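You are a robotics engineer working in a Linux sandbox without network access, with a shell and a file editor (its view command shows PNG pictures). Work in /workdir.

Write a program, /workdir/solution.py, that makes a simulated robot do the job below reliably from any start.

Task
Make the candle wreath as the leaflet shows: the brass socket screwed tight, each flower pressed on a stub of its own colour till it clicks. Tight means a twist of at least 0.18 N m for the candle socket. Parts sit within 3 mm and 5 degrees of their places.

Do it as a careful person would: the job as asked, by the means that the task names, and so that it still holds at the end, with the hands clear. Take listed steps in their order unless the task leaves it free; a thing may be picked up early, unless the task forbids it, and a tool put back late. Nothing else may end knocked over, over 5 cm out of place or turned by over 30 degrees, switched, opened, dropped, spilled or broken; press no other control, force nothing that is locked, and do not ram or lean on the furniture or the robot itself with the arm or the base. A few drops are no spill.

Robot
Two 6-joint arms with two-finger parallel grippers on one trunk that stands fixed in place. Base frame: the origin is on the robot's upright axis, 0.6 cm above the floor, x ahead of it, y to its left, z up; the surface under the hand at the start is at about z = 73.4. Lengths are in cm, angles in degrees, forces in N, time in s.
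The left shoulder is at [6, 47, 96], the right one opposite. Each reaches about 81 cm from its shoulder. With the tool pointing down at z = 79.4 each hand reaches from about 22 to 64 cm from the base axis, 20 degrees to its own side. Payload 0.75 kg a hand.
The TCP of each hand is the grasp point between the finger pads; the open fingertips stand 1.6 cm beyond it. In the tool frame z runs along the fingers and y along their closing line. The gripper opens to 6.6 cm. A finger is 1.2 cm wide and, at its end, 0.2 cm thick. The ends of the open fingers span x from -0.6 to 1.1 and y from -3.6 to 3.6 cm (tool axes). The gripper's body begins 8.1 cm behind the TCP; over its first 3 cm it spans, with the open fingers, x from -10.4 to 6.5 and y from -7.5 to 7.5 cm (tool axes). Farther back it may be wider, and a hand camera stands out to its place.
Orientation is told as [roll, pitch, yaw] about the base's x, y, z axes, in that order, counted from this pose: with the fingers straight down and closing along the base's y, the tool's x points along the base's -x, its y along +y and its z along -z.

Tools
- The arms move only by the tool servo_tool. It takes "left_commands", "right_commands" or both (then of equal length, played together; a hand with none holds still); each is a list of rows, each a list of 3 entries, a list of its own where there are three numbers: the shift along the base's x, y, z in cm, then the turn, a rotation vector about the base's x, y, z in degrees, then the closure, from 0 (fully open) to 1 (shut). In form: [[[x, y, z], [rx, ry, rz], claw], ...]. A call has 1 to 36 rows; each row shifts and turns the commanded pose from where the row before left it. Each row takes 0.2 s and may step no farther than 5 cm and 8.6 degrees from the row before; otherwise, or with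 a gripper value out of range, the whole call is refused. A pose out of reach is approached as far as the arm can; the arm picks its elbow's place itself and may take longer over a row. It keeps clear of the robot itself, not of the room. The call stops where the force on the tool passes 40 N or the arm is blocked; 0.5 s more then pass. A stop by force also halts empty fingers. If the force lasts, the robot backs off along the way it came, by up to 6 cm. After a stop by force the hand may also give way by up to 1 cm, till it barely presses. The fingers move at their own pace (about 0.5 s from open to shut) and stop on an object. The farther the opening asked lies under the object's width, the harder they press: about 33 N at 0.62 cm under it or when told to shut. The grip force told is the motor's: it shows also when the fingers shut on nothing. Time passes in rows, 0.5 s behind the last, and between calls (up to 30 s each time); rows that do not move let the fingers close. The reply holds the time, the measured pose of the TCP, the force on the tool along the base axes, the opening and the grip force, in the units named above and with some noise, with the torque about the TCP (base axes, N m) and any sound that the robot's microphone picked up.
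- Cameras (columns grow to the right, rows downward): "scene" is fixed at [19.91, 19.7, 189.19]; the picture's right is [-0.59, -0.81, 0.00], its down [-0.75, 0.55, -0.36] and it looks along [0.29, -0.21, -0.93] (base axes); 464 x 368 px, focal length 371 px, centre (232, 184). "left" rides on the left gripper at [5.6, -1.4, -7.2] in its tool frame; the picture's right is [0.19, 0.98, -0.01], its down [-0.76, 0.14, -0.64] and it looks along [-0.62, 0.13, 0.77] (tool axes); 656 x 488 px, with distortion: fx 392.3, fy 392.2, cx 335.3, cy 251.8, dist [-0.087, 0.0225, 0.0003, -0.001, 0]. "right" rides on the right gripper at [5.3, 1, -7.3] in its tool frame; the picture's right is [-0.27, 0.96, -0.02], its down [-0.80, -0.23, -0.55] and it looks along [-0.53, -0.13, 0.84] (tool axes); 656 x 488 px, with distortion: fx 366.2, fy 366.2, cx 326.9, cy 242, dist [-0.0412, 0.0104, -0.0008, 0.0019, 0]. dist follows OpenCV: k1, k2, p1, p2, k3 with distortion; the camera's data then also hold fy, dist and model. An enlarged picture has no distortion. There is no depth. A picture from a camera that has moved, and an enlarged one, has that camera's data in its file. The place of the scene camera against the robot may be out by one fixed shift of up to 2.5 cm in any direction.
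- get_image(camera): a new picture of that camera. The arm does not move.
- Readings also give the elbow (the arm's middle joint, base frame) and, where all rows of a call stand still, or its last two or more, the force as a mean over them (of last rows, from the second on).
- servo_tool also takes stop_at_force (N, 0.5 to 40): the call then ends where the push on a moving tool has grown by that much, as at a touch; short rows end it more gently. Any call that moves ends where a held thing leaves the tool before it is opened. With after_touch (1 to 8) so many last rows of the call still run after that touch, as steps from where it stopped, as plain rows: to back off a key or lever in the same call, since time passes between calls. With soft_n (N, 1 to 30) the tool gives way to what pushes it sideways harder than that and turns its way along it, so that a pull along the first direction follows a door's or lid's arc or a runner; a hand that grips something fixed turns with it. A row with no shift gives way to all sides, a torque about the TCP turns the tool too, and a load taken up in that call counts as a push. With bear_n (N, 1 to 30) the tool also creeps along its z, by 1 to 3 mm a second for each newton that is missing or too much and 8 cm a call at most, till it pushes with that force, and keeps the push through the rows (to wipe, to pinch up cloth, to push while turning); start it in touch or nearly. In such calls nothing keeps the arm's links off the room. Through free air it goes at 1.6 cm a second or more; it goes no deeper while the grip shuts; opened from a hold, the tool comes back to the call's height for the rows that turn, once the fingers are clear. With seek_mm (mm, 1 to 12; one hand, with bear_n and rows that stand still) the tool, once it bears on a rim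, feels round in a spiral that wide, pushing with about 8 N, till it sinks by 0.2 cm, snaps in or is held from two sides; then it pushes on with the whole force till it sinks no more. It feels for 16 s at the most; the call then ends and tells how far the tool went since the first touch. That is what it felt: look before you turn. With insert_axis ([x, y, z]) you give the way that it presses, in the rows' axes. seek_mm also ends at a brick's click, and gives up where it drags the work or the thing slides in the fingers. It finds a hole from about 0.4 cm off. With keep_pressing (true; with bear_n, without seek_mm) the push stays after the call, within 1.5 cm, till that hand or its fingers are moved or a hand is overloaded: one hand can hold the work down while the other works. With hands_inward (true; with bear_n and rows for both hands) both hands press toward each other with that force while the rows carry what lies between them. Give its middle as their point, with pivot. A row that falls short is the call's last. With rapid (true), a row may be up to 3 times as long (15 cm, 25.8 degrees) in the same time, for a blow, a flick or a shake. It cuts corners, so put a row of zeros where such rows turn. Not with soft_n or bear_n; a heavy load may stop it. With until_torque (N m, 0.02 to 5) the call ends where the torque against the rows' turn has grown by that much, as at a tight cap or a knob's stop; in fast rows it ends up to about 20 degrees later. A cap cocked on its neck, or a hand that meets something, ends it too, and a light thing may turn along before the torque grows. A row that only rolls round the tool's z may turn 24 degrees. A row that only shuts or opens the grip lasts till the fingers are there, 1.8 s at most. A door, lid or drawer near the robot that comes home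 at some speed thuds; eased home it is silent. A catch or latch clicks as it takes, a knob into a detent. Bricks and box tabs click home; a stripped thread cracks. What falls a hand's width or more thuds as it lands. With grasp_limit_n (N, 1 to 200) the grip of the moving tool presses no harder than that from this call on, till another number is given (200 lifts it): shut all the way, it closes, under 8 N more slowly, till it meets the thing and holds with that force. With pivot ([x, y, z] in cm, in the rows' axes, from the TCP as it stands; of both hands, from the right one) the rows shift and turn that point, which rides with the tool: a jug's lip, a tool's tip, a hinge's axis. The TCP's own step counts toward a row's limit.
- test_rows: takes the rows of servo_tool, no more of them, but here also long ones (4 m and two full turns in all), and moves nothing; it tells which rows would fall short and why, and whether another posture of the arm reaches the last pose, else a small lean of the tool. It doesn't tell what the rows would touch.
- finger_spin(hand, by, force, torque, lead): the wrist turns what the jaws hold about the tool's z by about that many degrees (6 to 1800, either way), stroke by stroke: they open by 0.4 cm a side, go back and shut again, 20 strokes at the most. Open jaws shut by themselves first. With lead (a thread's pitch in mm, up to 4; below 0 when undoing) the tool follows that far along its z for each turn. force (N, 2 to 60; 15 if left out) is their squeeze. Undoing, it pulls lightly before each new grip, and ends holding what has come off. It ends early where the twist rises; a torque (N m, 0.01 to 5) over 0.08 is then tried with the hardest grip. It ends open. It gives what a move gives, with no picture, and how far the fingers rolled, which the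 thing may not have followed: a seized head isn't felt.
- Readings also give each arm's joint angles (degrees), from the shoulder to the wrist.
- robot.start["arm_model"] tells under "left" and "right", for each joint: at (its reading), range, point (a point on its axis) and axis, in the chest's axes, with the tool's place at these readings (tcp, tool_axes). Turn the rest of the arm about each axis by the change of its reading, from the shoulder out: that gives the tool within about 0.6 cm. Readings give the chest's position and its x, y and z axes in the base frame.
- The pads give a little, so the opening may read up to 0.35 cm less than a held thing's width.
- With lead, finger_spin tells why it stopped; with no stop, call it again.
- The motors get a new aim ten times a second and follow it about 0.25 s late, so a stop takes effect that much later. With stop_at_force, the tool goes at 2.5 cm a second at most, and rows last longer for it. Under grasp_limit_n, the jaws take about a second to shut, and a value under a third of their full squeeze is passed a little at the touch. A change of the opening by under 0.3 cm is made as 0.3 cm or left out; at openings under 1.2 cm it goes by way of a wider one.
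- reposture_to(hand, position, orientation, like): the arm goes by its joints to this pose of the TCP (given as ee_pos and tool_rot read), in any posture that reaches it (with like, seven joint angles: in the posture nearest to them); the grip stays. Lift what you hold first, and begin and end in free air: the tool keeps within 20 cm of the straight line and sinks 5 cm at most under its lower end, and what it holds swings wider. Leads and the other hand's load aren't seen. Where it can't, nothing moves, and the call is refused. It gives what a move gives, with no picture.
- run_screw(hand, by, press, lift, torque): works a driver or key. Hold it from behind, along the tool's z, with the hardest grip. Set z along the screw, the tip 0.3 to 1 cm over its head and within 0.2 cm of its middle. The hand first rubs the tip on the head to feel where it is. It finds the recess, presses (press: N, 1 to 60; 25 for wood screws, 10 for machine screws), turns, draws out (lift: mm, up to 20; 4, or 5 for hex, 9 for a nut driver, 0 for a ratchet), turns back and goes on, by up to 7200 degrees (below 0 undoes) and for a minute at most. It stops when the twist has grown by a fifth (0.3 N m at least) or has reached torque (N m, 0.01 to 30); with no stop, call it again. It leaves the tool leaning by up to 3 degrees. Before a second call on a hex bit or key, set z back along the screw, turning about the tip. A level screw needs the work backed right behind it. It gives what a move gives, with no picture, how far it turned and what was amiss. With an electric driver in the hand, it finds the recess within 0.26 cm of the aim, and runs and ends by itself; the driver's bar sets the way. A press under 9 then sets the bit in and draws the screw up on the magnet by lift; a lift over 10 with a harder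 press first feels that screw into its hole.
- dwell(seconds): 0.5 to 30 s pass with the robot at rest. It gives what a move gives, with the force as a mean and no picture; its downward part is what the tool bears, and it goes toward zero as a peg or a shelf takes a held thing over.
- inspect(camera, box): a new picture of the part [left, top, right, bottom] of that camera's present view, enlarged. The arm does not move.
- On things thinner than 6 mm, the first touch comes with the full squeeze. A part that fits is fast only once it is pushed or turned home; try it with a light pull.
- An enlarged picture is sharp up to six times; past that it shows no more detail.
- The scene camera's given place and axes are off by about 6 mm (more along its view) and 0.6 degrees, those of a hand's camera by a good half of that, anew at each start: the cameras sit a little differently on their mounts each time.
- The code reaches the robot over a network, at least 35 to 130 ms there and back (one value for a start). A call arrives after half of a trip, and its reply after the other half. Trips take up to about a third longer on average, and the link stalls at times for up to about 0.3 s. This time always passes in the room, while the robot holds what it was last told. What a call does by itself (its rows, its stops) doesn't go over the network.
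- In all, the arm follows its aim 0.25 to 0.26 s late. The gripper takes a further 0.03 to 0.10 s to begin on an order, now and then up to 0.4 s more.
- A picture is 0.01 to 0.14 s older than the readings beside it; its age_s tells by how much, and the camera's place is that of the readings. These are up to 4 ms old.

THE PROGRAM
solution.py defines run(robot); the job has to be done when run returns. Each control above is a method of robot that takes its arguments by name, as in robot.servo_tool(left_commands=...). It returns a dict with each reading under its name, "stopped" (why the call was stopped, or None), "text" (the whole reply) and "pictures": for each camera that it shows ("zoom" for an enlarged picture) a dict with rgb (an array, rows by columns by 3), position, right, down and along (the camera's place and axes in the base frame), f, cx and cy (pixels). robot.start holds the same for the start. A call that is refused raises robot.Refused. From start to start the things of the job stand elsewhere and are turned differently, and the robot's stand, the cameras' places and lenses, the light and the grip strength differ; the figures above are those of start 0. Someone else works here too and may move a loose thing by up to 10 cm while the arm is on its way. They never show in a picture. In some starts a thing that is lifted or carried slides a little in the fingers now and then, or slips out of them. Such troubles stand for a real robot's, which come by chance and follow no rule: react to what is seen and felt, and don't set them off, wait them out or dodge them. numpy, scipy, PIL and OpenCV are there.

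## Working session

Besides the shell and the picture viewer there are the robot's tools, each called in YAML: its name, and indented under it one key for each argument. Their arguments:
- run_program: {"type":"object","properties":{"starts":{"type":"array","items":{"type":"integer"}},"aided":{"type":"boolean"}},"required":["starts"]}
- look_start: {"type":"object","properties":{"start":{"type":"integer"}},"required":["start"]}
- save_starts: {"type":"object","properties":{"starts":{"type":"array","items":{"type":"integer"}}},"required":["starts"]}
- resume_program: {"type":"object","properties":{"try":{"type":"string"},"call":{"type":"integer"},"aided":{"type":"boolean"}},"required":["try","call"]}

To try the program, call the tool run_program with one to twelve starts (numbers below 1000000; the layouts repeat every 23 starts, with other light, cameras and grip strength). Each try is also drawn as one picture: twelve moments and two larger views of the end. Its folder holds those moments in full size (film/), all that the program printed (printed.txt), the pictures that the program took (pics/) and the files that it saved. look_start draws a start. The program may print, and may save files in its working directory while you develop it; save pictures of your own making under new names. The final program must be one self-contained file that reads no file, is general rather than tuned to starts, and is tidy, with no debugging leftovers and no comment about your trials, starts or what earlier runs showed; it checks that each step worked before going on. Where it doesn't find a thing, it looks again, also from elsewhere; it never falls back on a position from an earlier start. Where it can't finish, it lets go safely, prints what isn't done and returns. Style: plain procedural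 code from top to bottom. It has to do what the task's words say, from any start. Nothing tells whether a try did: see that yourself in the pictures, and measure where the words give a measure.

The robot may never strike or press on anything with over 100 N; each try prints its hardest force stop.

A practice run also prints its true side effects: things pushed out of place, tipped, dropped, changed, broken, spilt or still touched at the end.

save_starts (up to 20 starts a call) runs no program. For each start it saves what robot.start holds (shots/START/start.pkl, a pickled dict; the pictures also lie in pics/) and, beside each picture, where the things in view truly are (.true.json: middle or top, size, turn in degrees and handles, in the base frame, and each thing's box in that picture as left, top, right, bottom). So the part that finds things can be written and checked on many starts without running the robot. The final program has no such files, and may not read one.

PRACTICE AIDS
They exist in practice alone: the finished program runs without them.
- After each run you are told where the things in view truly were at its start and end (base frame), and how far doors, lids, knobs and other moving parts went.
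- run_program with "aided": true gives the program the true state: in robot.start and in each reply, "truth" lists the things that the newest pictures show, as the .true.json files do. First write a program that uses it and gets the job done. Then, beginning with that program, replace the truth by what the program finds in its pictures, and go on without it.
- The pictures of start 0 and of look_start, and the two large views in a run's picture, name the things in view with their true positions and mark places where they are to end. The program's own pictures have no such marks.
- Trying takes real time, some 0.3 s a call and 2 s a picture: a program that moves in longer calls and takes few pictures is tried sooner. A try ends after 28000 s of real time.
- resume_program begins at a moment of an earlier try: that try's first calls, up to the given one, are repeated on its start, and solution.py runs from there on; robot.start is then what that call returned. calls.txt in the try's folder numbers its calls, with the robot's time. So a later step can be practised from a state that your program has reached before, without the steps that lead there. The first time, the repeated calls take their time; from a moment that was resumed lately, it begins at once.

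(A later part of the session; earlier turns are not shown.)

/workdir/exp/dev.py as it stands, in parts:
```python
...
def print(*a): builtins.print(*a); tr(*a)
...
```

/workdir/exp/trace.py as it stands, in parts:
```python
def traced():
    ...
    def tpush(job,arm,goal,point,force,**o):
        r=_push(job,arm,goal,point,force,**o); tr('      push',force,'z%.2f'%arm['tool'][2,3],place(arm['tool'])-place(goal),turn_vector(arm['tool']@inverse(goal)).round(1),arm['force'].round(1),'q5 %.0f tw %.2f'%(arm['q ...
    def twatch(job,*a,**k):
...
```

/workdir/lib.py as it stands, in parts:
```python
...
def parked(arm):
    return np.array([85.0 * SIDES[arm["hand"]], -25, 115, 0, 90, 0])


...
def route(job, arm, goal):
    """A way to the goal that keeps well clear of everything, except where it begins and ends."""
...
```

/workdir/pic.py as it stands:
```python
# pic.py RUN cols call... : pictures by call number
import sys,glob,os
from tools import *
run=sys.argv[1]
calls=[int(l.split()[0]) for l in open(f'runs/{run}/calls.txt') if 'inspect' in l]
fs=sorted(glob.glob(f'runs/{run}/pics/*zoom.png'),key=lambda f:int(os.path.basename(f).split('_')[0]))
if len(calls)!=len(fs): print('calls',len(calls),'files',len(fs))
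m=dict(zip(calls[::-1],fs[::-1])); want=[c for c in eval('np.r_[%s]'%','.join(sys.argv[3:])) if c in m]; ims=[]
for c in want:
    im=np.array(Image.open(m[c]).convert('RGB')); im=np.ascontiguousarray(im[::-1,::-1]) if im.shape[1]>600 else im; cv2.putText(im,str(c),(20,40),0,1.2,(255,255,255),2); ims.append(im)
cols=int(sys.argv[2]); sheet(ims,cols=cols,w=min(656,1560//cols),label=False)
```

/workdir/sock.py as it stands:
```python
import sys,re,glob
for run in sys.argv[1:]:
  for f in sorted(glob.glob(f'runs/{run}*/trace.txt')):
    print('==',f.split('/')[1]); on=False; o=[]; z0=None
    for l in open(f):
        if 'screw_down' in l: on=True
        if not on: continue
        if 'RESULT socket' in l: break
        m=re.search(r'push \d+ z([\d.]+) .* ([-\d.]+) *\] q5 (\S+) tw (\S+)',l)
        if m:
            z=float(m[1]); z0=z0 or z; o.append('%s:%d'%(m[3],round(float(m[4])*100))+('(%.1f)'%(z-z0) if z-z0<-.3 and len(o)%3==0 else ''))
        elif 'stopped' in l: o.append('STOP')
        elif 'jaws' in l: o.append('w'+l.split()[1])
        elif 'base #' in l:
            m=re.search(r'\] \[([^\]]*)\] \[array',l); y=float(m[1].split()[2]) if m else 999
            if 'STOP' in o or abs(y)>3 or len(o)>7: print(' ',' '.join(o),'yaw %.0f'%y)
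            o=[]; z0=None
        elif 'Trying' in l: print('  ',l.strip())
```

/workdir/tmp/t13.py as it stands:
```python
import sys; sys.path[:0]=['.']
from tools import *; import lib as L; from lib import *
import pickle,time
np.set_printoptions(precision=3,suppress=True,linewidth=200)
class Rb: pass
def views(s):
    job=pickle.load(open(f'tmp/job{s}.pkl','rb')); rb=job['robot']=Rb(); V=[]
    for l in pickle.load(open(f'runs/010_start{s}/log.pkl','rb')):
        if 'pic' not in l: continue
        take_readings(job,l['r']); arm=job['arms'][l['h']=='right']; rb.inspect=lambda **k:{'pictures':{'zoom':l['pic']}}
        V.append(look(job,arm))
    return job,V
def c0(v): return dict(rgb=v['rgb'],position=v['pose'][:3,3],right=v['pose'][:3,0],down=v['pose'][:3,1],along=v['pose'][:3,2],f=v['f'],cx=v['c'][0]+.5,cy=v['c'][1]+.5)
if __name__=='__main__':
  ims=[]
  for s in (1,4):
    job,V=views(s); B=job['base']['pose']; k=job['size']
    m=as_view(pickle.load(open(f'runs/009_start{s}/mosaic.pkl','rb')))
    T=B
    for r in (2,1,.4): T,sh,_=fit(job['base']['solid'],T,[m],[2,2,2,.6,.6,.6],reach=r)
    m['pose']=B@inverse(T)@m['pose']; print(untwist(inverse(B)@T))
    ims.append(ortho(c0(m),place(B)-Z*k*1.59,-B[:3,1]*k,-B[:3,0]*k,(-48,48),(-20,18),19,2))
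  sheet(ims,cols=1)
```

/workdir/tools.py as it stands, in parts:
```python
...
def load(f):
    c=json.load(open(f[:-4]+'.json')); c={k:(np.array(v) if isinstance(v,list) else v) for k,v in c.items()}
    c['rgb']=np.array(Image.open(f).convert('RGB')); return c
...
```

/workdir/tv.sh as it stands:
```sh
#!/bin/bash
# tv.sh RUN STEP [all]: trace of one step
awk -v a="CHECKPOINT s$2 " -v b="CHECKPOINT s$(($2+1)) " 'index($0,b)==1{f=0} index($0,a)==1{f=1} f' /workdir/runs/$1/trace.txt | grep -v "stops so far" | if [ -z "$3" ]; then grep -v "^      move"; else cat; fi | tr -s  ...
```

run_program:
  starts: [25,23,26,31,34,27,29,33]

```text
start 25: the program ran to its end; ended at 1469 s after 1023 calls; force stops 1, the hardest at 40 N; side effects: none; picture: runs/027_start25/film.png
truly, at the start (base frame, cm): leafy arc middle [38.8, 28.4, 76.0], turned 88.0 degrees; leafy arc middle [72.9, 17.8, 76.1], turned 45.0 degrees; leafy arc middle [58.1, -34.0, 76.6], turned 70.0 degrees; leafy arc middle [62.8, -51.3, 76.6], turned 132.0 degrees; brass drip ring middle [48.8, 14.8, 76.1], turned -172.0 degrees; battery candle middle [32.3, -25.9, 78.3], turned -147.0 degrees; clear chimney middle [35.9, -43.1, 80.6], turned 120.0 degrees; purple bow middle [51.8, 28.9, 76.1], turned 125.0 degrees; pink silk flower middle [39.0, -36.0, 77.1], turned -42.0 degrees; yellow silk flower middle [61.0, 8.7, 77.1], turned 73.0 degrees; pink silk flower middle [36.8, -1.1, 76.0], turned -76.0 degrees; yellow silk flower middle [35.2, -18.6, 76.0], turned -143.0 degrees; pink silk flower middle [63.2, 28.3, 77.1], turned 153.0 degrees; yellow silk flower middle [32.9, -55.1, 76.0], turned 155.0 degrees; pink silk flower middle [62.9, 20.3, 77.1], turned -128.0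 degrees; yellow silk flower middle [45.0, -53.2, 77.1], turned 172.0 degrees
truly, at the end (base frame, cm): leafy arc middle [45.5, -8.6, 78.1], turned 41.0 degrees; leafy arc middle [44.7, -18.5, 78.1], turned 130.0 degrees; leafy arc middle [55.4, -9.4, 78.1], turned -50.0 degrees; leafy arc middle [54.5, -19.3, 78.1], turned -140.0 degrees; brass drip ring middle [50.1, -14.0, 77.7], turned 139.0 degrees; battery candle middle [50.0, -14.0, 82.9], turned -151.0 degrees; clear chimney middle [50.2, -13.9, 82.4], turned 147.0 degrees; purple bow middle [39.2, -13.1, 79.6], turned -94.0 degrees; pink silk flower middle [52.4, -21.5, 80.9], turned 33.0 degrees; yellow silk flower middle [43.0, -10.4, 80.9], turned 24.0 degrees; pink silk flower middle [57.5, -11.6, 80.9], turned -59.0 degrees; yellow silk flower middle [53.6, -7.0, 80.9], turned -87.0 degrees; pink silk flower middle [47.6, -6.5, 80.9], turned 89.0 degrees; yellow silk flower middle [46.4, -21.0, 80.9], turned 146.0 degrees; pink silk flower middle [42.5, -16.4, 80.9], turned 43.0 degrees; yellow silk flower middle [57.0, -17.6, 80.9], turned -90.0 degrees
Trying again: the pink flower is not where it was
Trying again: the yellow flower is not where it was
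Trying again: the yellow flower is not where it was
ri71 so152 ar40 ar38 ar60 ar124 pi31 pi34 pi66 pi34 ye33 ye33 ye33 ye70 bo58 ca38 ch40
2542s cpu 210 mem 357

start 23: the program ran to its end; ended at 1508 s after 1076 calls; force stops 0; side effects: none; picture: runs/027_start23/film.png
truly, at the start (base frame, cm): leafy arc middle [68.5, 41.7, 75.2], turned 121.0 degrees; leafy arc middle [62.1, 20.5, 75.6], turned -134.0 degrees; leafy arc middle [67.9, -24.6, 75.6], turned -17.0 degrees; leafy arc middle [73.6, -40.1, 74.5], turned 86.0 degrees; brass drip ring middle [42.0, 24.7, 75.1], turned 8.0 degrees; battery candle middle [36.6, -6.1, 77.3], turned 55.0 degrees; clear chimney middle [48.9, -27.4, 79.5], turned 79.0 degrees; purple bow middle [47.0, 31.5, 76.8], turned -97.0 degrees; pink silk flower middle [37.4, 10.6, 75.0], turned -128.0 degrees; yellow silk flower middle [38.9, -34.2, 75.0], turned -61.0 degrees; pink silk flower middle [57.4, -39.6, 76.0], turned 176.0 degrees; yellow silk flower middle [39.1, -17.7, 75.0], turned 48.0 degrees; pink silk flower middle [48.3, -36.0, 76.0], turned -27.0 degrees; yellow silk flower middle [39.6, 40.6, 76.0], turned 147.0 degrees; pink silk flower middle [50.9, 46.3, 75.0], turned 167.0 degrees; yellow silk flower middle [56.4, 23.8, 76.0], turned -147.0 degrees
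truly, at the end (base frame, cm): leafy arc middle [47.8, -2.4, 77.1], turned 140.0 degrees; leafy arc middle [57.4, -1.5, 77.1], turned -130.0 degrees; leafy arc middle [56.6, 8.1, 77.1], turned -40.0 degrees; leafy arc middle [47.0, 7.3, 77.1], turned 52.0 degrees; brass drip ring middle [52.2, 2.8, 76.7], turned -2.0 degrees; battery candle middle [52.2, 2.9, 81.8], turned 75.0 degrees; clear chimney middle [52.3, 2.9, 81.3], turned 159.0 degrees; purple bow middle [41.6, 2.0, 78.5], turned -85.0 degrees; pink silk flower middle [48.7, 9.7, 79.8], turned 102.0 degrees; yellow silk flower middle [44.9, 5.2, 79.8], turned 65.0 degrees; pink silk flower middle [55.8, -3.9, 79.8], turned -105.0 degrees; yellow silk flower middle [49.9, -4.4, 79.8], turned 99.0 degrees; pink silk flower middle [45.4, -0.6, 79.8], turned -38.0 degrees; yellow silk flower middle [54.6, 10.2, 79.8], turned 48.0 degrees; pink silk flower middle [59.0, 6.4, 79.8], turned 64.0 degrees; yellow silk flower middle [59.5, 0.6, 79.8], turned 167.0 degrees
Trying again: the arc is not where it was
Trying again: the pink flower is not where it was
Trying again: the yellow flower is not where it was
ri70 so134 ar58 ar73 ar77 ar70 pi34 pi61 pi58 pi35 ye34 ye31 ye75 ye33 bo65 ca37 ch63
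2710s cpu 200 mem 343

start 26: the program ran to its end; ended at 1530 s after 1127 calls; force stops 0; side effects: none; picture: runs/027_start26/film.png
truly, at the start (base frame, cm): leafy arc middle [54.5, 46.4, 76.6], turned 52.0 degrees; leafy arc middle [49.4, 30.8, 76.6], turned -17.0 degrees; leafy arc middle [66.7, -16.3, 76.6], turned 102.0 degrees; leafy arc middle [65.7, -29.5, 76.6], turned 14.0 degrees; brass drip ring middle [34.8, 17.5, 75.1], turned 119.0 degrees; battery candle middle [46.5, -27.5, 79.5], turned -157.0 degrees; clear chimney middle [36.1, -30.4, 79.7], turned 150.0 degrees; purple bow middle [60.2, 25.9, 76.2], turned 72.0 degrees; pink silk flower middle [67.0, 44.1, 77.1], turned -91.0 degrees; yellow silk flower middle [39.1, -1.9, 76.0], turned 29.0 degrees; pink silk flower middle [45.7, -37.8, 77.1], turned -60.0 degrees; yellow silk flower middle [38.1, -13.6, 76.0], turned 176.0 degrees; pink silk flower middle [39.5, 41.3, 76.0], turned -56.0 degrees; yellow silk flower middle [47.0, 45.1, 77.1], turned 126.0 degrees; pink silk flower middle [77.3, 40.5, 76.0], turned 176.0 degrees; yellow silk flower middle [54.2, -24.6, 77.1], turned 64.0 degrees
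truly, at the end (base frame, cm): leafy arc middle [59.4, 0.7, 78.2], turned -134.0 degrees; leafy arc middle [59.4, 10.8, 78.2], turned -45.0 degrees; leafy arc middle [49.4, 0.7, 78.2], turned 135.0 degrees; leafy arc middle [49.3, 10.8, 78.2], turned 45.0 degrees; brass drip ring middle [54.3, 5.7, 77.8], turned 135.0 degrees; battery candle middle [54.4, 5.8, 83.1], turned 38.0 degrees; clear chimney middle [54.5, 5.7, 82.6], turned -28.0 degrees; purple bow middle [43.3, 5.7, 79.7], turned 90.0 degrees; pink silk flower middle [61.7, 8.8, 81.0], turned -119.0 degrees; yellow silk flower middle [61.8, 2.7, 81.0], turned -43.0 degrees; pink silk flower middle [47.0, 2.6, 81.0], turned -69.0 degrees; yellow silk flower middle [47.0, 8.8, 81.0], turned 143.0 degrees; pink silk flower middle [57.4, -1.7, 81.0], turned -174.0 degrees; yellow silk flower middle [57.4, 13.1, 81.0], turned 37.0 degrees; pink silk flower middle [51.3, 13.1, 81.0], turned -127.0 degrees; yellow silk flower middle [51.3, -1.7, 81.0], turned 63.0 degrees
Trying again: the pink flower is not where it was
Trying again: the pink flower is not where it was
Trying again: the bow does not go in
ri51 so139 ar49 ar60 ar36 ar61 pi32 pi34 pi67 pi30 ye36 ye33 ye45 ye36 bo225 ca64 ch61
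2802s cpu 202 mem 355

start 31: the program ran to its end; ended at 1375 s after 968 calls; force stops 0; side effects: none; picture: runs/027_start31/film.png
truly, at the start (base frame, cm): leafy arc middle [71.5, 47.5, 75.8], turned 144.0 degrees; leafy arc middle [65.4, 24.4, 75.8], turned 120.0 degrees; leafy arc middle [64.8, -13.7, 75.8], turned -139.0 degrees; leafy arc middle [66.6, -34.9, 75.8], turned 135.0 degrees; brass drip ring middle [54.5, 26.5, 75.3], turned -21.0 degrees; battery candle middle [39.0, -23.0, 77.6], turned -142.0 degrees; clear chimney middle [51.1, -19.5, 79.9], turned 14.0 degrees; purple bow middle [75.7, 36.5, 75.9], turned -91.0 degrees; pink silk flower middle [58.4, 47.0, 76.3], turned 155.0 degrees; yellow silk flower middle [39.9, -2.8, 75.2], turned 43.0 degrees; pink silk flower middle [44.9, 30.0, 76.3], turned 152.0 degrees; yellow silk flower middle [50.3, -40.4, 75.2], turned 20.0 degrees; pink silk flower middle [45.6, 41.7, 76.3], turned 14.0 degrees; yellow silk flower middle [62.8, -25.9, 76.3], turned -122.0 degrees; pink silk flower middle [65.5, 38.7, 76.3], turned -172.0 degrees; yellow silk flower middle [57.9, -40.6, 75.2], turned 89.0 degrees
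truly, at the end (base frame, cm): leafy arc middle [50.0, 11.4, 77.4], turned 47.0 degrees; leafy arc middle [60.3, 1.6, 77.4], turned -133.0 degrees; leafy arc middle [50.2, 1.3, 77.4], turned 136.0 degrees; leafy arc middle [60.0, 11.7, 77.4], turned -44.0 degrees; brass drip ring middle [55.2, 6.4, 76.9], turned -82.0 degrees; battery candle middle [55.1, 6.4, 82.3], turned -24.0 degrees; clear chimney middle [55.2, 6.5, 81.7], turned 134.0 degrees; purple bow middle [44.1, 6.1, 78.8], turned -89.0 degrees; pink silk flower middle [58.4, -0.8, 80.1], turned 56.0 degrees; yellow silk flower middle [62.6, 3.6, 80.1], turned 58.0 degrees; pink silk flower middle [51.9, 13.8, 80.1], turned -117.0 degrees; yellow silk flower middle [58.0, 13.9, 80.1], turned 59.0 degrees; pink silk flower middle [47.9, 3.2, 80.1], turned 175.0 degrees; yellow silk flower middle [52.3, -1.0, 80.1], turned -86.0 degrees; pink silk flower middle [62.5, 9.7, 80.1], turned 175.0 degrees; yellow silk flower middle [47.7, 9.3, 80.1], turned -119.0 degrees
ri51 so132 ar78 ar40 ar40 ar57 pi46 pi37 pi30 pi32 ye59 ye69 ye48 ye32 bo49 ca38 ch63
2585s cpu 183 mem 334

start 34: the program ran to its end; ended at 1094 s after 697 calls; force stops 0; side effects: none; picture: runs/027_start34/film.png
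truly, at the start (base frame, cm): leafy arc middle [74.5, 37.6, 75.7], turned 102.0 degrees; leafy arc middle [63.2, 23.8, 76.7], turned 42.0 degrees; leafy arc middle [69.1, -11.3, 76.7], turned 109.0 degrees; leafy arc middle [74.0, -31.7, 76.7], turned -124.0 degrees; brass drip ring middle [31.9, 38.4, 75.3], turned -138.0 degrees; battery candle middle [42.3, -10.3, 78.4], turned -165.0 degrees; clear chimney middle [49.0, -19.0, 80.6], turned -111.0 degrees; purple bow middle [56.2, 44.8, 76.3], turned 159.0 degrees; pink silk flower middle [51.7, 50.4, 76.2], turned 95.0 degrees; yellow silk flower middle [40.7, 1.4, 76.2], turned -56.0 degrees; pink silk flower middle [42.9, 44.3, 77.2], turned -124.0 degrees; yellow silk flower middle [51.1, -28.1, 77.2], turned -162.0 degrees; pink silk flower middle [61.3, -11.7, 77.2], turned -61.0 degrees; yellow silk flower middle [42.2, 32.3, 77.2], turned -8.0 degrees; pink silk flower middle [57.8, 53.2, 76.2], turned 180.0 degrees; yellow silk flower middle [58.5, -38.6, 76.2], turned 117.0 degrees
truly, at the end (base frame, cm): leafy arc middle [45.5, 15.4, 78.2], turned 49.0 degrees; leafy arc middle [54.8, 16.1, 78.2], turned -41.0 degrees; leafy arc middle [46.2, 6.0, 78.2], turned 139.0 degrees; leafy arc middle [55.5, 6.7, 78.2], turned -129.0 degrees; brass drip ring middle [50.5, 11.1, 77.8], turned -73.0 degrees; battery candle middle [42.3, -10.3, 78.4], turned -165.0 degrees; clear chimney middle [49.0, -19.0, 80.6], turned -110.0 degrees; purple bow middle [56.1, 44.8, 76.3], turned 159.0 degrees; pink silk flower middle [53.8, 4.5, 80.8], turned -5.0 degrees; yellow silk flower middle [40.7, 1.4, 76.2], turned -56.0 degrees; pink silk flower middle [42.8, 44.3, 77.2], turned -123.0 degrees; yellow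 silk flower middle [51.1, -28.1, 77.2], turned -162.0 degrees; pink silk flower middle [33.4, -27.9, 76.2], turned -152.0 degrees; yellow silk flower middle [42.2, 32.3, 77.2], turned -8.0 degrees; pink silk flower middle [57.1, 14.4, 80.8], turned 107.0 degrees; yellow silk flower middle [58.5, -38.6, 76.2], turned 117.0 degrees
Trying again: the right arm is held up
Trying again: the right arm is held up
Trying again: the right arm is held up
FAILED 8 the pink flower could not be fitted
The hands are not clear yet: the right arm is held up
The hands are not clear yet: the right arm is held up
The hands are not clear yet: the right arm is held up
Trying again: the right arm is held up
Trying again: the right arm is held up
Trying again: the right arm is held up
FAILED 9 the pink flower could not be fitted
The hands are not clear yet: the right arm is held up
The hands are not clear yet: the right arm is held up
The hands are not clear yet: the right arm is held up
The hands are not clear yet: the right arm is held up
The hands are not clear yet: the right arm is held up
The hands are not clear yet: the right arm is held up
ri71 so133 ar38 ar40 ar63 ar123 pi43 pi45
1972s cpu 232 mem 345

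start 27: the program ran to its end; ended at 1457 s after 1061 calls; force stops 0; side effects: none; picture: runs/027_start27/film.png
truly, at the start (base frame, cm): leafy arc middle [47.9, 34.1, 75.9], turned 180.0 degrees; leafy arc middle [61.9, 8.6, 77.0], turned -124.0 degrees; leafy arc middle [60.9, -29.9, 77.0], turned -91.0 degrees; leafy arc middle [66.8, -43.9, 77.0], turned 141.0 degrees; brass drip ring middle [45.8, 14.6, 76.5], turned -29.0 degrees; battery candle middle [36.4, -42.0, 78.6], turned 36.0 degrees; clear chimney middle [45.2, -44.4, 80.9], turned 90.0 degrees; purple bow middle [61.0, 34.3, 77.1], turned -79.0 degrees; pink silk flower middle [41.7, -31.9, 77.4], turned 80.0 degrees; yellow silk flower middle [36.5, -4.7, 76.4], turned -54.0 degrees; pink silk flower middle [38.8, 25.8, 76.4], turned 0.0 degrees; yellow silk flower middle [50.8, -32.1, 77.4], turned 115.0 degrees; pink silk flower middle [71.4, 30.2, 76.4], turned -136.0 degrees; yellow silk flower middle [49.2, -55.5, 76.4], turned 63.0 degrees; pink silk flower middle [69.7, 19.0, 76.4], turned -22.0 degrees; yellow silk flower middle [49.6, 8.6, 77.4], turned -30.0 degrees
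truly, at the end (base frame, cm): leafy arc middle [46.7, -7.1, 78.5], turned 44.0 degrees; leafy arc middle [46.4, -16.6, 78.5], turned 133.0 degrees; leafy arc middle [56.3, -7.4, 78.5], turned -47.0 degrees; leafy arc middle [55.9, -16.9, 78.5], turned -138.0 degrees; brass drip ring middle [51.3, -12.0, 78.0], turned -76.0 degrees; battery candle middle [51.3, -12.1, 83.1], turned 54.0 degrees; clear chimney middle [51.4, -12.0, 82.6], turned 133.0 degrees; purple bow middle [40.9, -11.7, 79.8], turned -91.0 degrees; pink silk flower middle [58.4, -9.4, 81.1], turned 153.0 degrees; yellow silk flower middle [58.2, -15.2, 81.1], turned -41.0 degrees; pink silk flower middle [53.9, -19.1, 81.1], turned -92.0 degrees; yellow silk flower middle [54.4, -5.2, 81.1], turned -172.0 degrees; pink silk flower middle [48.6, -5.0, 81.1], turned -168.0 degrees; yellow silk flower middle [48.2, -18.9, 81.1], turned 22.0 degrees; pink silk flower middle [44.2, -14.7, 81.1], turned -85.0 degrees; yellow silk flower middle [44.4, -8.9, 81.1], turned -1.0 degrees
ri69 so143 ar37 ar36 ar57 ar94 pi32 pi70 pi34 pi36 ye59 ye87 ye32 ye56 bo74 ca41 ch36
2575s cpu 198 mem 331

start 29: the program ran to its end; ended at 1496 s after 1066 calls; force stops 0; side effects: none; picture: runs/027_start29/film.png
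truly, at the start (base frame, cm): leafy arc middle [69.4, 41.3, 76.6], turned 104.0 degrees; leafy arc middle [63.3, 19.1, 76.9], turned -104.0 degrees; leafy arc middle [64.4, -17.1, 76.9], turned -136.0 degrees; leafy arc middle [65.9, -42.0, 76.9], turned -164.0 degrees; brass drip ring middle [59.2, 49.5, 75.5], turned 157.0 degrees; battery candle middle [52.3, -48.8, 78.7], turned 131.0 degrees; clear chimney middle [43.2, -40.5, 80.9], turned 12.0 degrees; purple bow middle [58.3, 38.6, 76.5], turned -26.0 degrees; pink silk flower middle [37.7, 30.8, 76.4], turned -117.0 degrees; yellow silk flower middle [42.8, -20.5, 77.4], turned 95.0 degrees; pink silk flower middle [38.9, 23.2, 76.4], turned -142.0 degrees; yellow silk flower middle [36.7, -27.4, 76.4], turned -135.0 degrees; pink silk flower middle [50.4, -17.7, 77.4], turned -124.0 degrees; yellow silk flower middle [47.4, 22.5, 77.4], turned -131.0 degrees; pink silk flower middle [45.1, 47.8, 76.4], turned -102.0 degrees; yellow silk flower middle [53.1, -38.2, 77.4], turned -119.0 degrees
truly, at the end (base frame, cm): leafy arc middle [47.7, -7.5, 78.5], turned 136.0 degrees; leafy arc middle [57.2, 2.2, 78.5], turned -45.0 degrees; leafy arc middle [47.6, 2.2, 78.5], turned 47.0 degrees; leafy arc middle [57.3, -7.4, 78.5], turned -134.0 degrees; brass drip ring middle [52.5, -2.6, 78.0], turned 111.0 degrees; battery candle middle [52.5, -2.6, 83.2], turned -118.0 degrees; clear chimney middle [52.6, -2.6, 82.6], turned -18.0 degrees; purple bow middle [41.9, -2.7, 79.9], turned 90.0 degrees; pink silk flower middle [49.5, 4.5, 81.1], turned -70.0 degrees; yellow silk flower middle [59.6, -5.4, 81.1], turned 142.0 degrees; pink silk flower middle [55.5, -9.6, 81.1], turned 83.0 degrees; yellow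 silk flower middle [45.4, 0.3, 81.1], turned 174.0 degrees; pink silk flower middle [59.6, 0.4, 81.1], turned 148.0 degrees; yellow silk flower middle [55.4, 4.5, 81.1], turned -97.0 degrees; pink silk flower middle [45.4, -5.6, 81.1], turned -131.0 degrees; yellow silk flower middle [49.6, -9.7, 81.1], turned 13.0 degrees
Trying again: the arc has slipped out of the fingers
Trying again: the candle cannot be brought into a fit grip
ri55 so130 ar103 ar37 ar60 ar88 pi34 pi48 pi33 pi83 ye32 ye44 ye32 ye31 bo67 ca71 ch48
2879s cpu 244 mem 372

start 33: the program ran to its end; ended at 1431 s after 1036 calls; force stops 0; side effects: none; picture: runs/027_start33/film.png
truly, at the start (base frame, cm): leafy arc middle [69.0, 51.9, 75.7], turned -171.0 degrees; leafy arc middle [65.1, 28.8, 76.0], turned -70.0 degrees; leafy arc middle [65.5, -10.7, 76.0], turned 123.0 degrees; leafy arc middle [67.7, -33.9, 76.0], turned -127.0 degrees; brass drip ring middle [50.3, 42.9, 75.6], turned -161.0 degrees; battery candle middle [40.8, -11.7, 77.8], turned -93.0 degrees; clear chimney middle [35.4, -22.7, 76.3], turned 91.0 degrees; purple bow middle [38.7, 30.6, 76.2], turned 51.0 degrees; pink silk flower middle [49.2, -25.4, 76.5], turned 153.0 degrees; yellow silk flower middle [57.0, 23.5, 76.5], turned 11.0 degrees; pink silk flower middle [36.9, 43.6, 75.5], turned -119.0 degrees; yellow silk flower middle [51.9, -38.8, 75.5], turned 26.0 degrees; pink silk flower middle [39.4, 22.9, 75.5], turned 54.0 degrees; yellow silk flower middle [42.0, -27.5, 75.5], turned -108.0 degrees; pink silk flower middle [72.3, 40.8, 75.5], turned 151.0 degrees; yellow silk flower middle [57.6, -25.5, 76.5], turned 78.0 degrees
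truly, at the end (base frame, cm): leafy arc middle [59.2, 3.6, 77.6], turned -131.0 degrees; leafy arc middle [58.5, 13.3, 77.6], turned -41.0 degrees; leafy arc middle [56.9, -15.6, 77.5], turned 51.0 degrees; leafy arc middle [48.8, 12.7, 77.6], turned 49.0 degrees; brass drip ring middle [54.0, 8.1, 77.2], turned 175.0 degrees; battery candle middle [54.0, 8.1, 82.3], turned -60.0 degrees; clear chimney middle [54.1, 8.1, 81.8], turned 121.0 degrees; purple bow middle [43.3, 7.3, 79.0], turned -86.0 degrees; pink silk flower middle [47.1, 4.7, 80.3], turned 143.0 degrees; yellow silk flower middle [61.3, 5.6, 80.3], turned -45.0 degrees; pink silk flower middle [50.6, 15.0, 80.3], turned -93.0 degrees; yellow silk flower middle [56.5, 15.4, 80.3], turned 106.0 degrees; pink silk flower middle [57.4, 1.2, 80.3], turned -15.0 degrees; yellow silk flower middle [46.7, 10.6, 80.3], turned -166.0 degrees; pink silk flower middle [60.9, 11.5, 80.3], turned 130.0 degrees; yellow silk flower middle [51.5, 0.8, 80.3], turned 81.0 degrees
Trying again: the arc is not where it was
Trying again: the arc is not where it was
Trying again: the arc is not where it was
FAILED 5 the arc could not be fitted
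ri61 so162 ar74 ar41 ar57 pi31 pi32 pi32 pi31 ye32 ye55 ye50 ye32 bo52 ca48 ch37
2370s cpu 188 mem 331
```

```bash
cd /workdir; ./tv.sh 027_start34 8 all | cut -c1-230 | head -50; grep -n "^67[0-9] " runs/027_start34/calls.txt | cut -c1-300 | head
```

```text
CHECKPOINT s8 621 t 1011.8
STEP pink flower
 #621 grasp pink flower left wide 5.6
 #622 stopped in row 30 (right hand: the arm was blocked; the commanded pose is now the measured one
 #623 right hand out of reach approached as far as the arm can: row 1 (row 1: joint 3 5 at its end (1 is at the shoulder; short by .6 cm and 1.0 degrees
 #624 right hand out of reach approached as far as the arm can: row 1 (row 1: joint 3 5 at its end (1 is at the shoulder; short by 1.2 cm and 1.0 degrees
Trying again: the right arm is held up
 #626 right hand out of reach approached as far as the arm can: row 1 (row 1: joint 3 5 at its end (1 is at the shoulder; short by 1.1 cm and 1.0 degrees
 #627 right hand out of reach approached as far as the arm can: row 1 (row 1: joint 3 5 at its end (1 is at the shoulder; short by 1.1 cm and 1.0 degrees
 #628 right hand out of reach approached as far as the arm can: row 1 (row 1: joint 3 5 at its end (1 is at the shoulder; short by 1.1 cm and 1.0 degrees
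Trying again: the right arm is held up
 #629 right hand out of reach approached as far as the arm can: row 1 (row 1: joint 3 5 at its end (1 is at the shoulder; short by 1.2 cm and 1.0 degrees
 #630 right hand out of reach approached as far as the arm can: row 1 (row 1: joint 3 5 at its end (1 is at the shoulder; short by 1.1 cm and 1.0 degrees
 #631 right hand out of reach approached as far as the arm can: row 1 (row 1: joint 3 5 at its end (1 is at the shoulder; short by .9 cm and 1.0 degrees
Trying again: the right arm is held up
FAILED 8 the pink flower could not be fitted
 #632 right hand out of reach approached as far as the arm can: row 1 (row 1: joint 3 5 at its end (1 is at the shoulder; short by 1.1 cm and 1.0 degrees
 #633 right hand out of reach approached as far as the arm can: row 1 (row 1: joint 3 5 at its end (1 is at the shoulder; short by 1.2 cm and 1.0 degrees
 #634 right hand out of reach approached as far as the arm can: row 1 (row 1: joint 3 5 at its end (1 is at the shoulder; short by 1.0 cm and 1.0 degrees
The hands are not clear yet: the right arm is held up
 #635 right hand out of reach approached as far as the arm can: row 1 (row 1: joint 3 5 at its end (1 is at the shoulder; short by 1.1 cm and 1.0 degrees
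 #636 right hand out of reach approached as far as the arm can: row 1 (row 1: joint 3 5 at its end (1 is at the shoulder; short by 1.1 cm and 1.0 degrees
 #637 right hand out of reach approached as far as the arm can: row 1 (row 1: joint 3 5 at its end (1 is at the shoulder; short by 1.1 cm and 1.0 degrees
The hands are not clear yet: the right arm is held up
 #638 right hand out of reach approached as far as the arm can: row 1 (row 1: joint 3 5 at its end (1 is at the shoulder; short by 1.1 cm and 1.0 degrees
 #639 right hand out of reach approached as far as the arm can: row 1 (row 1: joint 3 5 at its end (1 is at the shoulder; short by 1.1 cm and 1.0 degrees
 #640 right hand out of reach approached as far as the arm can: row 1 (row 1: joint 3 5 at its end (1 is at the shoulder; short by 1.1 cm and 1.0 degrees
The hands are not clear yet: the right arm is held up
 #655 survey
670:670 1068.2 s servo_tool
671:671 1069.1 s servo_tool
672:672 1070.0 s servo_tool
673:673 1070.8 s servo_tool
674:674 1071.0 s inspect
675:675 1071.1 s inspect
676:676 1071.3 s inspect
677:677 1071.4 s inspect
678:678 1071.6 s inspect
679:679 1071.7 s inspect
```

```bash
cd /workdir && ./tv.sh 027_start33 5 all | cut -c1-200 | head -60; python3 sock.py 027 | cut -c1-400
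```

```text
CHECKPOINT s5 458 t 674.1
STEP arc
 #458 draw_nearer arc
 fit[91] arc [.04 .04 .03 -.24 .13 -.26] [.72] at [14.27 -22.47 -1.46] tilt .3
 move z79.68 [.01 .1 .32] [-.2 .1 .1] [.5 .7 2.4]
 move z78.98 [-.11 -.03 -.39] [-.3 .2 -0.] [14.9 9.5 -4.]
 move* z77.78 [.15 .14 .71] [.1 -.2 .2] [10.7 8. -.4]
 move* z77.78 [.38 .09 .83] [.6 -1.2 -.2] [11.9 7.8 -1.]
 move z83.48 [.03 -.13 -.29] [-.2 -.1 -0.] [1.5 .9 -4.1]
 #482 survey arc
 #482 draw_nearer arc
 fit[92] arc [.07 .08 .04 -.4 .15 -.47] [.72] at [10.64 -24.64 -1.45] tilt .4
 move z79.68 [.04 .12 .03] [0. .1 .1] [3.7 2.2 1.7]
 move z78.98 [-.02 .04 .2] [-.2 .2 .1] [1.2 .9 2.4]
 move* z77.78 [.25 .17 .86] [.5 -.7 -.2] [-.2 0. 7.6]
 move* z77.78 [-.15 .17 -.31] [-.1 .3 .1] [10. 7.4 -3.4]
 move z83.48 [-.09 .11 -.39] [-.2 .2 -.1] [1.7 1. -3.4]
 #505 survey arc
 #514 grasp arc right wide 5.5
 fit[93] arc [.04 .02 .1 .64 -.87 -2.31] [.21] at [6.6 -25.8 -1.38] tilt 1.1
Trying again: the arc is not where it was
 #533 survey
 #542 grasp arc right wide 5.5
 fit[94] arc [.02 -.41 -.44 1.01 -8.37 2.49] [.22] at [6.3 -27.4 -1.72] tilt 8.4
Trying again: the arc is not where it was
 #561 survey
 #570 grasp arc right wide 5.5
 fit[95] arc [.19 .06 -.12 -1.94 -1.26 .42] [.31] at [6.27 -26.56 -1.65] tilt 2.3
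 q [31. 49. 53. -1. 59. 3.] lean 18 w 5.56 False
 #573 grasp arc right wide 5.5
 fit[96] arc [.06 .16 -.11 3.57 .45 -1.84] [.29] at [5.92 -26.03 -1.69] tilt 1.8
 move z80.80 [.06 .06 .01] [0. -0. -.1] [-4.8 -3.4 1.1]
 fit[97] arc [-.03 .08 .1 4.88 .32 -.7] [.27 .23] at [5.9 -25.88 -1.52] tilt 6.5
Trying again: the arc is not where it was
FAILED 5 the arc could not be fitted
 #593 survey
== 027_start23
  w2.92 -149:-2 -58:1 32:13 STOP 43:-38 w4.02 yaw -0
== 027_start25
  w2.99 -149:1 STOP -92:-37 w4.1 yaw -0
== 027_start26
  w3.05 -148:-4 STOP -96:-20 w4.13 yaw 2
== 027_start27
  w2.93 -148:1 -58:8 STOP 30:-15 w3.95 yaw -0
== 027_start29
  w2.95 -148:-3 -57:5 33:11 STOP 106:-18 w4.0 yaw -0
== 027_start31
  w3.05 -147:5 -56:8 34:8 121:5 w4.13 yaw -13
  w3.05 -149:-2 -58:9 STOP 13:-37 w4.13 yaw -0
== 027_start33
  w3.01 -148:0 -57:3 STOP -30:-17 w3.81 yaw 0
== 027_start34
  w2.8 -148:-3 -57:2 STOP 18:-39 w3.92 yaw -0
```

```bash
cd /workdir && sed -i 's/push \\d+ z/push [\\d.]+ z/' sock.py && sed -i "s/tr('      push',force,/tr('      push %.0f'%force,/" exp/trace.py && python3 sock.py 027 | cut -c1-400; python3 pic.py 027_start33 3 460 484 516 544 572 575; cat show.py
```

```text
== 027_start23
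  w2.92 -149:-2 -58:1 32:13 STOP 43:-38 43:-1 43:28 44:42 44:36 44:37 w4.02 yaw -0
== 027_start25
  w2.99 -149:1 STOP -92:-37 -92:-7 -92:14 -91:34 -90:48 -90:47 w4.1 yaw -0
== 027_start26
  w3.05 -148:-4 STOP -96:-20 -96:7 -96:39 -96:28 -95:47 w4.13 yaw 2
== 027_start27
  w2.93 -148:1 -58:8 STOP 30:-15 30:15 31:34 33:37 33:32 35:41 w3.95 yaw -0
== 027_start29
  w2.95 -148:-3 -57:5 33:11 STOP 106:-18 106:11(-0.3) 107:24 109:31 111:30(-0.5) 113:23 115:23 118:18(-0.6) 120:14 122:8 124:6(-0.8) 125:17 127:10 w4.0 yaw -0
== 027_start31
  w3.05 -147:5 -56:8 34:8 121:5 w4.13 yaw -13
  w3.05 -149:-2 -58:9 STOP 13:-37 13:-6 13:28 13:51 13:43 w4.13 yaw -0
== 027_start33
  w3.01 -148:0 -57:3 STOP -30:-17 -31:19 -30:30(-0.7) -27:28 -24:15 -23:23(-0.9) -20:12 -18:9 -15:-1(-1.0) -14:2 -12:8 -10:8(-1.1) -9:19 w3.81 yaw 0
  w2.94 -129:17 -128:26 -126:26 -125:36 -124:32 -123:36 -123:36 -123:38 -123:36 -123:37 w3.95 yaw 0
== 027_start34
  w2.8 -148:-3 -57:2 STOP 18:-39 17:-2 18:18 19:35 20:45 20:44 w3.92 yaw -0
import sys; sys.path[:0]=['.','tmp']
from t13 import *
def logof(run):
    k,LOG=pickle.load(open(f'runs/{run}/log.pkl','rb'))
    for l in LOG: l[1]['rgb']=cv2.imdecode(l[1]['rgb'],1)
    return k,LOG
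if __name__=='__main__':
    k,LOG=logof(sys.argv[1]); K=kit(k); K['base']={'solid':scaled(base_solid(),k)}
    idx=eval('np.r_[%s]'%sys.argv[2]) if len(sys.argv)>2 else range(len(LOG)); ims=[]
    cols=int(sys.argv[3]) if len(sys.argv)>3 else 5
    for i in idx:
        lab,v,th=LOG[i]; im=draw(L,v,[(K[a]['solid'],b,(0,255,255) if a!='base' else (255,0,0)) for a,b in th],flip=True)
        cv2.putText(im,'%d %s'%(i,lab),(20,30),0,1,(255,255,255),2); ims.append(im)
    sheet(ims,cols=cols,w=min(656,1650//cols),label=False)
```

View /workdir/tmp/a.png

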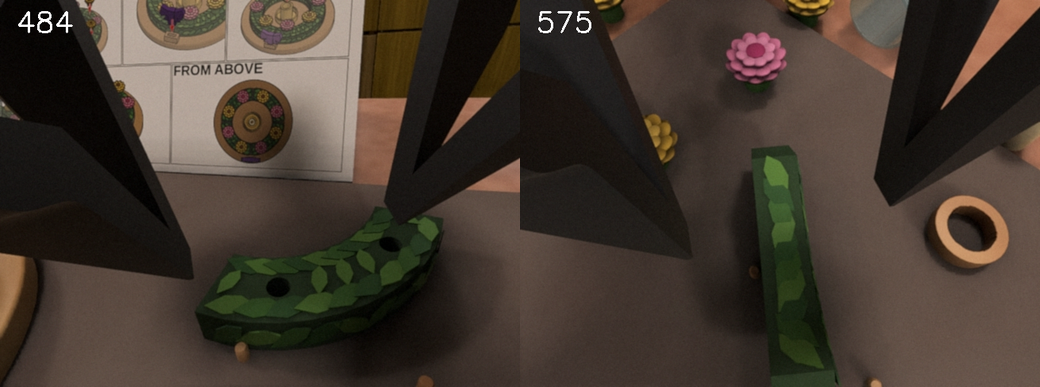

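```bash
cd /workdir && cat > tmp/t42.py <<'E'
import sys,pickle; sys.path.insert(0,'.')
from lib import *
np.set_printoptions(precision=1,suppress=True,linewidth=200)
for s in (7,8,9):
    job,n=pickle.load(open(f'runs/027_start34/s{s}.pkl','rb'))
    for a in job['arms']: print(s,n,a['hand'],job['reply'][a['hand']+'_joint angles'],a['read'],a['aim'])
job,n=pickle.load(open(f'runs/027_start34/s8.pkl','rb'))
a=job['arms'][1]; print(route(job,a,parked(a)),a['zero'])
st=pickle.load(open('shots/0/start.pkl','rb')); print(st['arm_model']['right'])
E
python3 tmp/t42.py;  ./tv.sh 027_start34 7 | grep -A1 take_post; grep -h "blocked\|out of reach\|40 N" runs/02[567]*/trace.txt | grep -v "joint 3, 5" | cut -c1-150; grep -B12 -A6 "40 N" runs/027_start25/trace.txt | cut -c1-170
```

```text
7 576 left [31.5, 32.8, 0.0, 74.6, 2.3, 44.8, 9.1] [-31.5  32.7  74.7  -2.3  44.7  -9.2] [-31.6  30.9  74.4  -2.4  44.7  -9.1]
7 576 right [29.2, 67.1, 0.0, 32.7, 70.7, 62.7, 11.9] [29.2 66.8 33.2 70.8 62.6 11.8] [29.2 64.8 35.8 71.2 62.  10.7]
8 621 left [39.7, 41.2, 0.0, 59.5, 5.3, 52.6, 0.1] [-39.7  41.   59.7  -5.2  52.5  -0.1] [-39.8  39.   59.5  -5.3  52.4  -0.1]
8 621 right [25.7, 67.9, 0.0, 26.5, 59.0, 77.4, -50.1] [ 25.7  67.6  27.   59.1  77.3 -50.2] [ 25.5  66.1  32.   59.9  76.4 -52.4]
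9 688 left [83.4, -26.0, 0.0, 117.4, 3.9, 89.7, 0.2] [-83.3 -26.1 117.5  -3.9  89.6  -0.2] [-83.5 -26.2 116.3  -3.9  89.8  -0.3]
9 688 right [83.5, 41.8, 0.0, 2.0, 4.8, 126.8, 0.8] [ 83.5  32.6  20.5   4.3 117.5  -0.1] [ 83.5  31.5  20.1   4.3 117.4  -0.1]
[array([ 25.7,  45.8,  26.9,  57.1,  79.1, -50. ]), array([ 85., -47., 115.,   0.,  90.,   0.]), array([ 85., -25., 115.,   0.,  90.,   0.])] [ 0.1  0.2 -0.2 -1.9  1.8  0.2]
{'at': [34.42, 8.73, 0.0, 80.62, 0.12, 91.66, 34.22], 'range': [[-175.0, 175.0], [-104.0, 70.0], [0.0, 0.0], [2.0, 178.0], [-175.0, 175.0], [-105.0, 126.0], [-175.0, 175.0]], 'point': [[6.0, -47.0, -4.8], [6.0, -47.0, 0.0], [6.0, -47.0, 0.0], [14.61, -41.1, 28.75], [31.11, -29.79, 28.97], [39.36, -24.14, 29.09], [39.19, -24.23, 18.62]], 'axis': [[0.0, 0.0, 1.0], [-0.5652, 0.8249, 0.0], [0.0, 0.0, 0.0], [-0.5652, 0.8249, 0.0], [0.8249, 0.5652, 0.0113], [-0.5653, 0.8249, 0.0021], [-0.0158, -0.0083, -0.9998]], 'slides': [False, False, False, False, False, False, False], 'tcp': [39.05, -24.31, 9.12], 'tool_axes': [[-0.9999, -0.0027, 0.015], [-0.0028, 1.0, -0.0082], [-0.015, -0.0082, -0.9999]]}
 #588 take_post right pink flower
 q [26. 68. 27. 57. 79. -50.] lean 57 w 5.40 None
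    q [-45.  59.  42.  -0.  80.   1.] lean 0 w 5.40 None
      #353 stopped in row 12 (left hand): the force on the tool passed its limit at 40 N (the readings are from after the stop); the commanded pose is
    q [48. 57. 43. -7. 59. 17.] lean 22 w 3.40 None
    q [ 58.  14. 105. -15.  27.   0.] lean 34 w 5.40 None
    q [ 39.  54.  47.  35.  47. -78.] lean 44 w 5.40 None
    q [ 24.  65.  48.  78.  72. -35.] lean 72 w 5.40 None
    q [ 43.  47.  63.  53.  47. -65.] lean 49 w 5.40 None
    q [-41.  52.  48.  -0.  73.   2.] lean 7 w 3.40 None
      #682 right hand out of reach, approached as far as the arm can: row 25 (row 25: joint 2 at its end (1 is at the shoulder); short by 1.0 cm and 1
      #264 stopped in row 12 (left hand): the force on the tool passed its limit at 40 N (the readings are from after the stop); the commanded pose is
      #264 stopped in row 12 (left hand): the force on the tool passed its limit at 40 N (the readings are from after the stop); the commanded pose is
      #270 stopped in row 10 (left hand): the force on the tool passed its limit at 40 N (the readings are from after the stop); the commanded pose is
      #271 stopped in row 3 (left hand): the force on the tool passed its limit at 40 N (the readings are from after the stop); the commanded pose is 
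    q [48. 55. 48. -9. 56. 23.] lean 23 w 3.40 None
    q [-56.  42.  74.  22.  39. -42.] lean 29 w 3.40 None
      #451 stopped in row 3 (left hand): the force on the tool passed its limit at 40 N (the readings are from after the stop); the commanded pose is 
      #78 left hand out of reach, approached as far as the arm can: row 1 (row 1: the arm can't take that pose from this posture; short by 0.0 cm and 
    q [ 44.  11. 113.  42.  24. -51.] lean 41 w 5.40 None
    q [29. 67. 33. 69. 64. 12.] lean 67 w 5.40 None
    q [ 26.  68.  27.  57.  79. -50.] lean 57 w 5.40 None
      #622 stopped in row 30 (right hand): the arm was blocked; the commanded pose is now the measured one
    fit[85] pink flower [ 0.   -0.   -0.    0.02 -0.02 -0.01] [0.59] at [-20.38  40.34   1.18] tilt 0.8 w [2.77]
      move  z79.05 [ 0.23 -0.03  0.33] [-0.1 -0.2  0.2] [0.2 0.6 2.6]
      move  z78.45 [ 0.02 -0.04  0.1 ] [ 0.1  0.  -0.1] [ 0.9 -0.2  3. ]
      move  z78.10 [ 0.01 -0.04  0.03] [ 0.1  0.  -0.1] [ 0.7 -0.8  3.4]
      move* z77.85 [ 0.05 -0.06  0.11] [ 0.2 -0.  -0.1] [-1.5 -1.   8.3]
      move* z77.60 [ 0.08 -0.07  0.35] [ 0.1 -0.5  0.1] [-2.6 -1.1 16.1]
  #442 open_hand left
      jaws 5.76 tw before 0.07
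    fit[85] arc [ 0.03 -0.01  0.09 -0.53  0.22  0.27] [0.81] at [19.59 34.27 -1.71] tilt 10.9 w []
      move  z80.03 [0.06 0.02 0.15] [ 0.1 -0.3  0.3] [ 3.2 -0.6  2.1]
      move  z79.32 [ 0.03 -0.04  0.11] [ 0.2 -0.   0.2] [ 1.9 -0.4  3.3]
      move* z78.10 [ 0.21 -0.16  0.61] [-0.4 -0.7 -0.2] [ 1.7 -1.1  9.5]
      #451 stopped in row 3 (left hand): the force on the tool passed its limit at 40 N (the readings are from after the stop); the commanded pose is now the measured one
      move* z78.20 [ 4.58 -2.    0.72] [ -8.7 -18.8   0.1] [-7.3  3.7  1.7]
      move  z83.90 [-0.    0.14 -0.76] [ 0.3 -0.   0.1] [-11.4   6.5  -0.5]
  #467 survey arc
  #467 draw_nearer arc
    fit[86] arc [-0.02 -0.05  0.08 -3.17 -1.48  0.17] [0.83] at [19.13 34.01 -1.72] tilt 8.1 w []
      move  z80.17 [ 0.06  0.11 -0.22] [ 0.5  0.5 -0. ] [ 5.2 -2.1  0.9]
```

```bash
cd /workdir && ./tv.sh 027_start25 5 all | cut -c1-130 | grep -A9 "draw_nearer" | grep -v "^--" | tail -32; python3 show.py 027_start25 85,86,87 3; grep -c draw_nearer runs/02[567]*/trace.txt | grep -v ":0"
```

```text
 #424 draw_nearer arc
 #424 set_aside pink flower
 #424 grasp pink flower left wide 5.8
 fit[81] pink flower [.06 -.01 -0. -.01 .01 0.] [.84] at [10.25 35.33 -1.51] tilt .0
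 move z82.71 [.1 .02 -.09] [-.1 .2 .4] [-12.8 5.8 -.2]
 fit[82] pink flower [-.06 -.06 .14 -.01 .05 -0.] [.8 .47] at [10.2 35.26 -1.37] tilt .1
 move z80.44 [-.09 -.22 -.05] [-0. .2 .1] [-13.5 6.5 1.1]
 move z79.57 [0. .08 -.05] [.1 .2 -.3] [-6.4 2.1 2.]
 move z78.99 [-.04 -.05 -.01] [0. -.1 -.2] [-13.1 5.5 1.1]
 jaws 2.77 tw before .0
 #467 draw_nearer arc
 fit[86] arc [-.02 -.05 .08 -3.17 -1.48 .17] [.83] at [19.13 34.01 -1.72] tilt 8.1
 move z80.17 [.06 .11 -.22] [.5 .5 -0.] [5.2 -2.1 .9]
 move z79.46 [.03 .04 -0.] [-.1 .5 .2] [16.6 -8.9 -4.9]
 move* z78.26 [.21 -.06 .64] [-.1 -.5 -.2] [.2 -.4 2.9]
 move* z78.31 [.21 -.21 .72] [-.6 -.7 -.3] [-13.1 6.3 3.3]
 move z84.01 [0. -.22 -.29] [-.3 -.1 -.5] [.9 -1.2 -3.]
 #489 survey arc
 #489 grasp arc left wide 5.6
 fit[87] arc [-.08 -.03 .17 -1. 1.77 -.73] [.9] at [15.54 34.8 -1.31] tilt 2.0
runs/025_start1/trace.txt:2
runs/025_start10/trace.txt:3
runs/025_start6/trace.txt:1
runs/025_start7/trace.txt:1
runs/026_start0/trace.txt:1
runs/026_start11/trace.txt:3
runs/026_start2/trace.txt:3
runs/026_start24/trace.txt:2
runs/026_start3/trace.txt:1
runs/027_start23/trace.txt:2
runs/027_start25/trace.txt:2
runs/027_start26/trace.txt:1
runs/027_start27/trace.txt:1
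runs/027_start29/trace.txt:1
runs/027_start33/trace.txt:2
runs/027_start34/trace.txt:3
```

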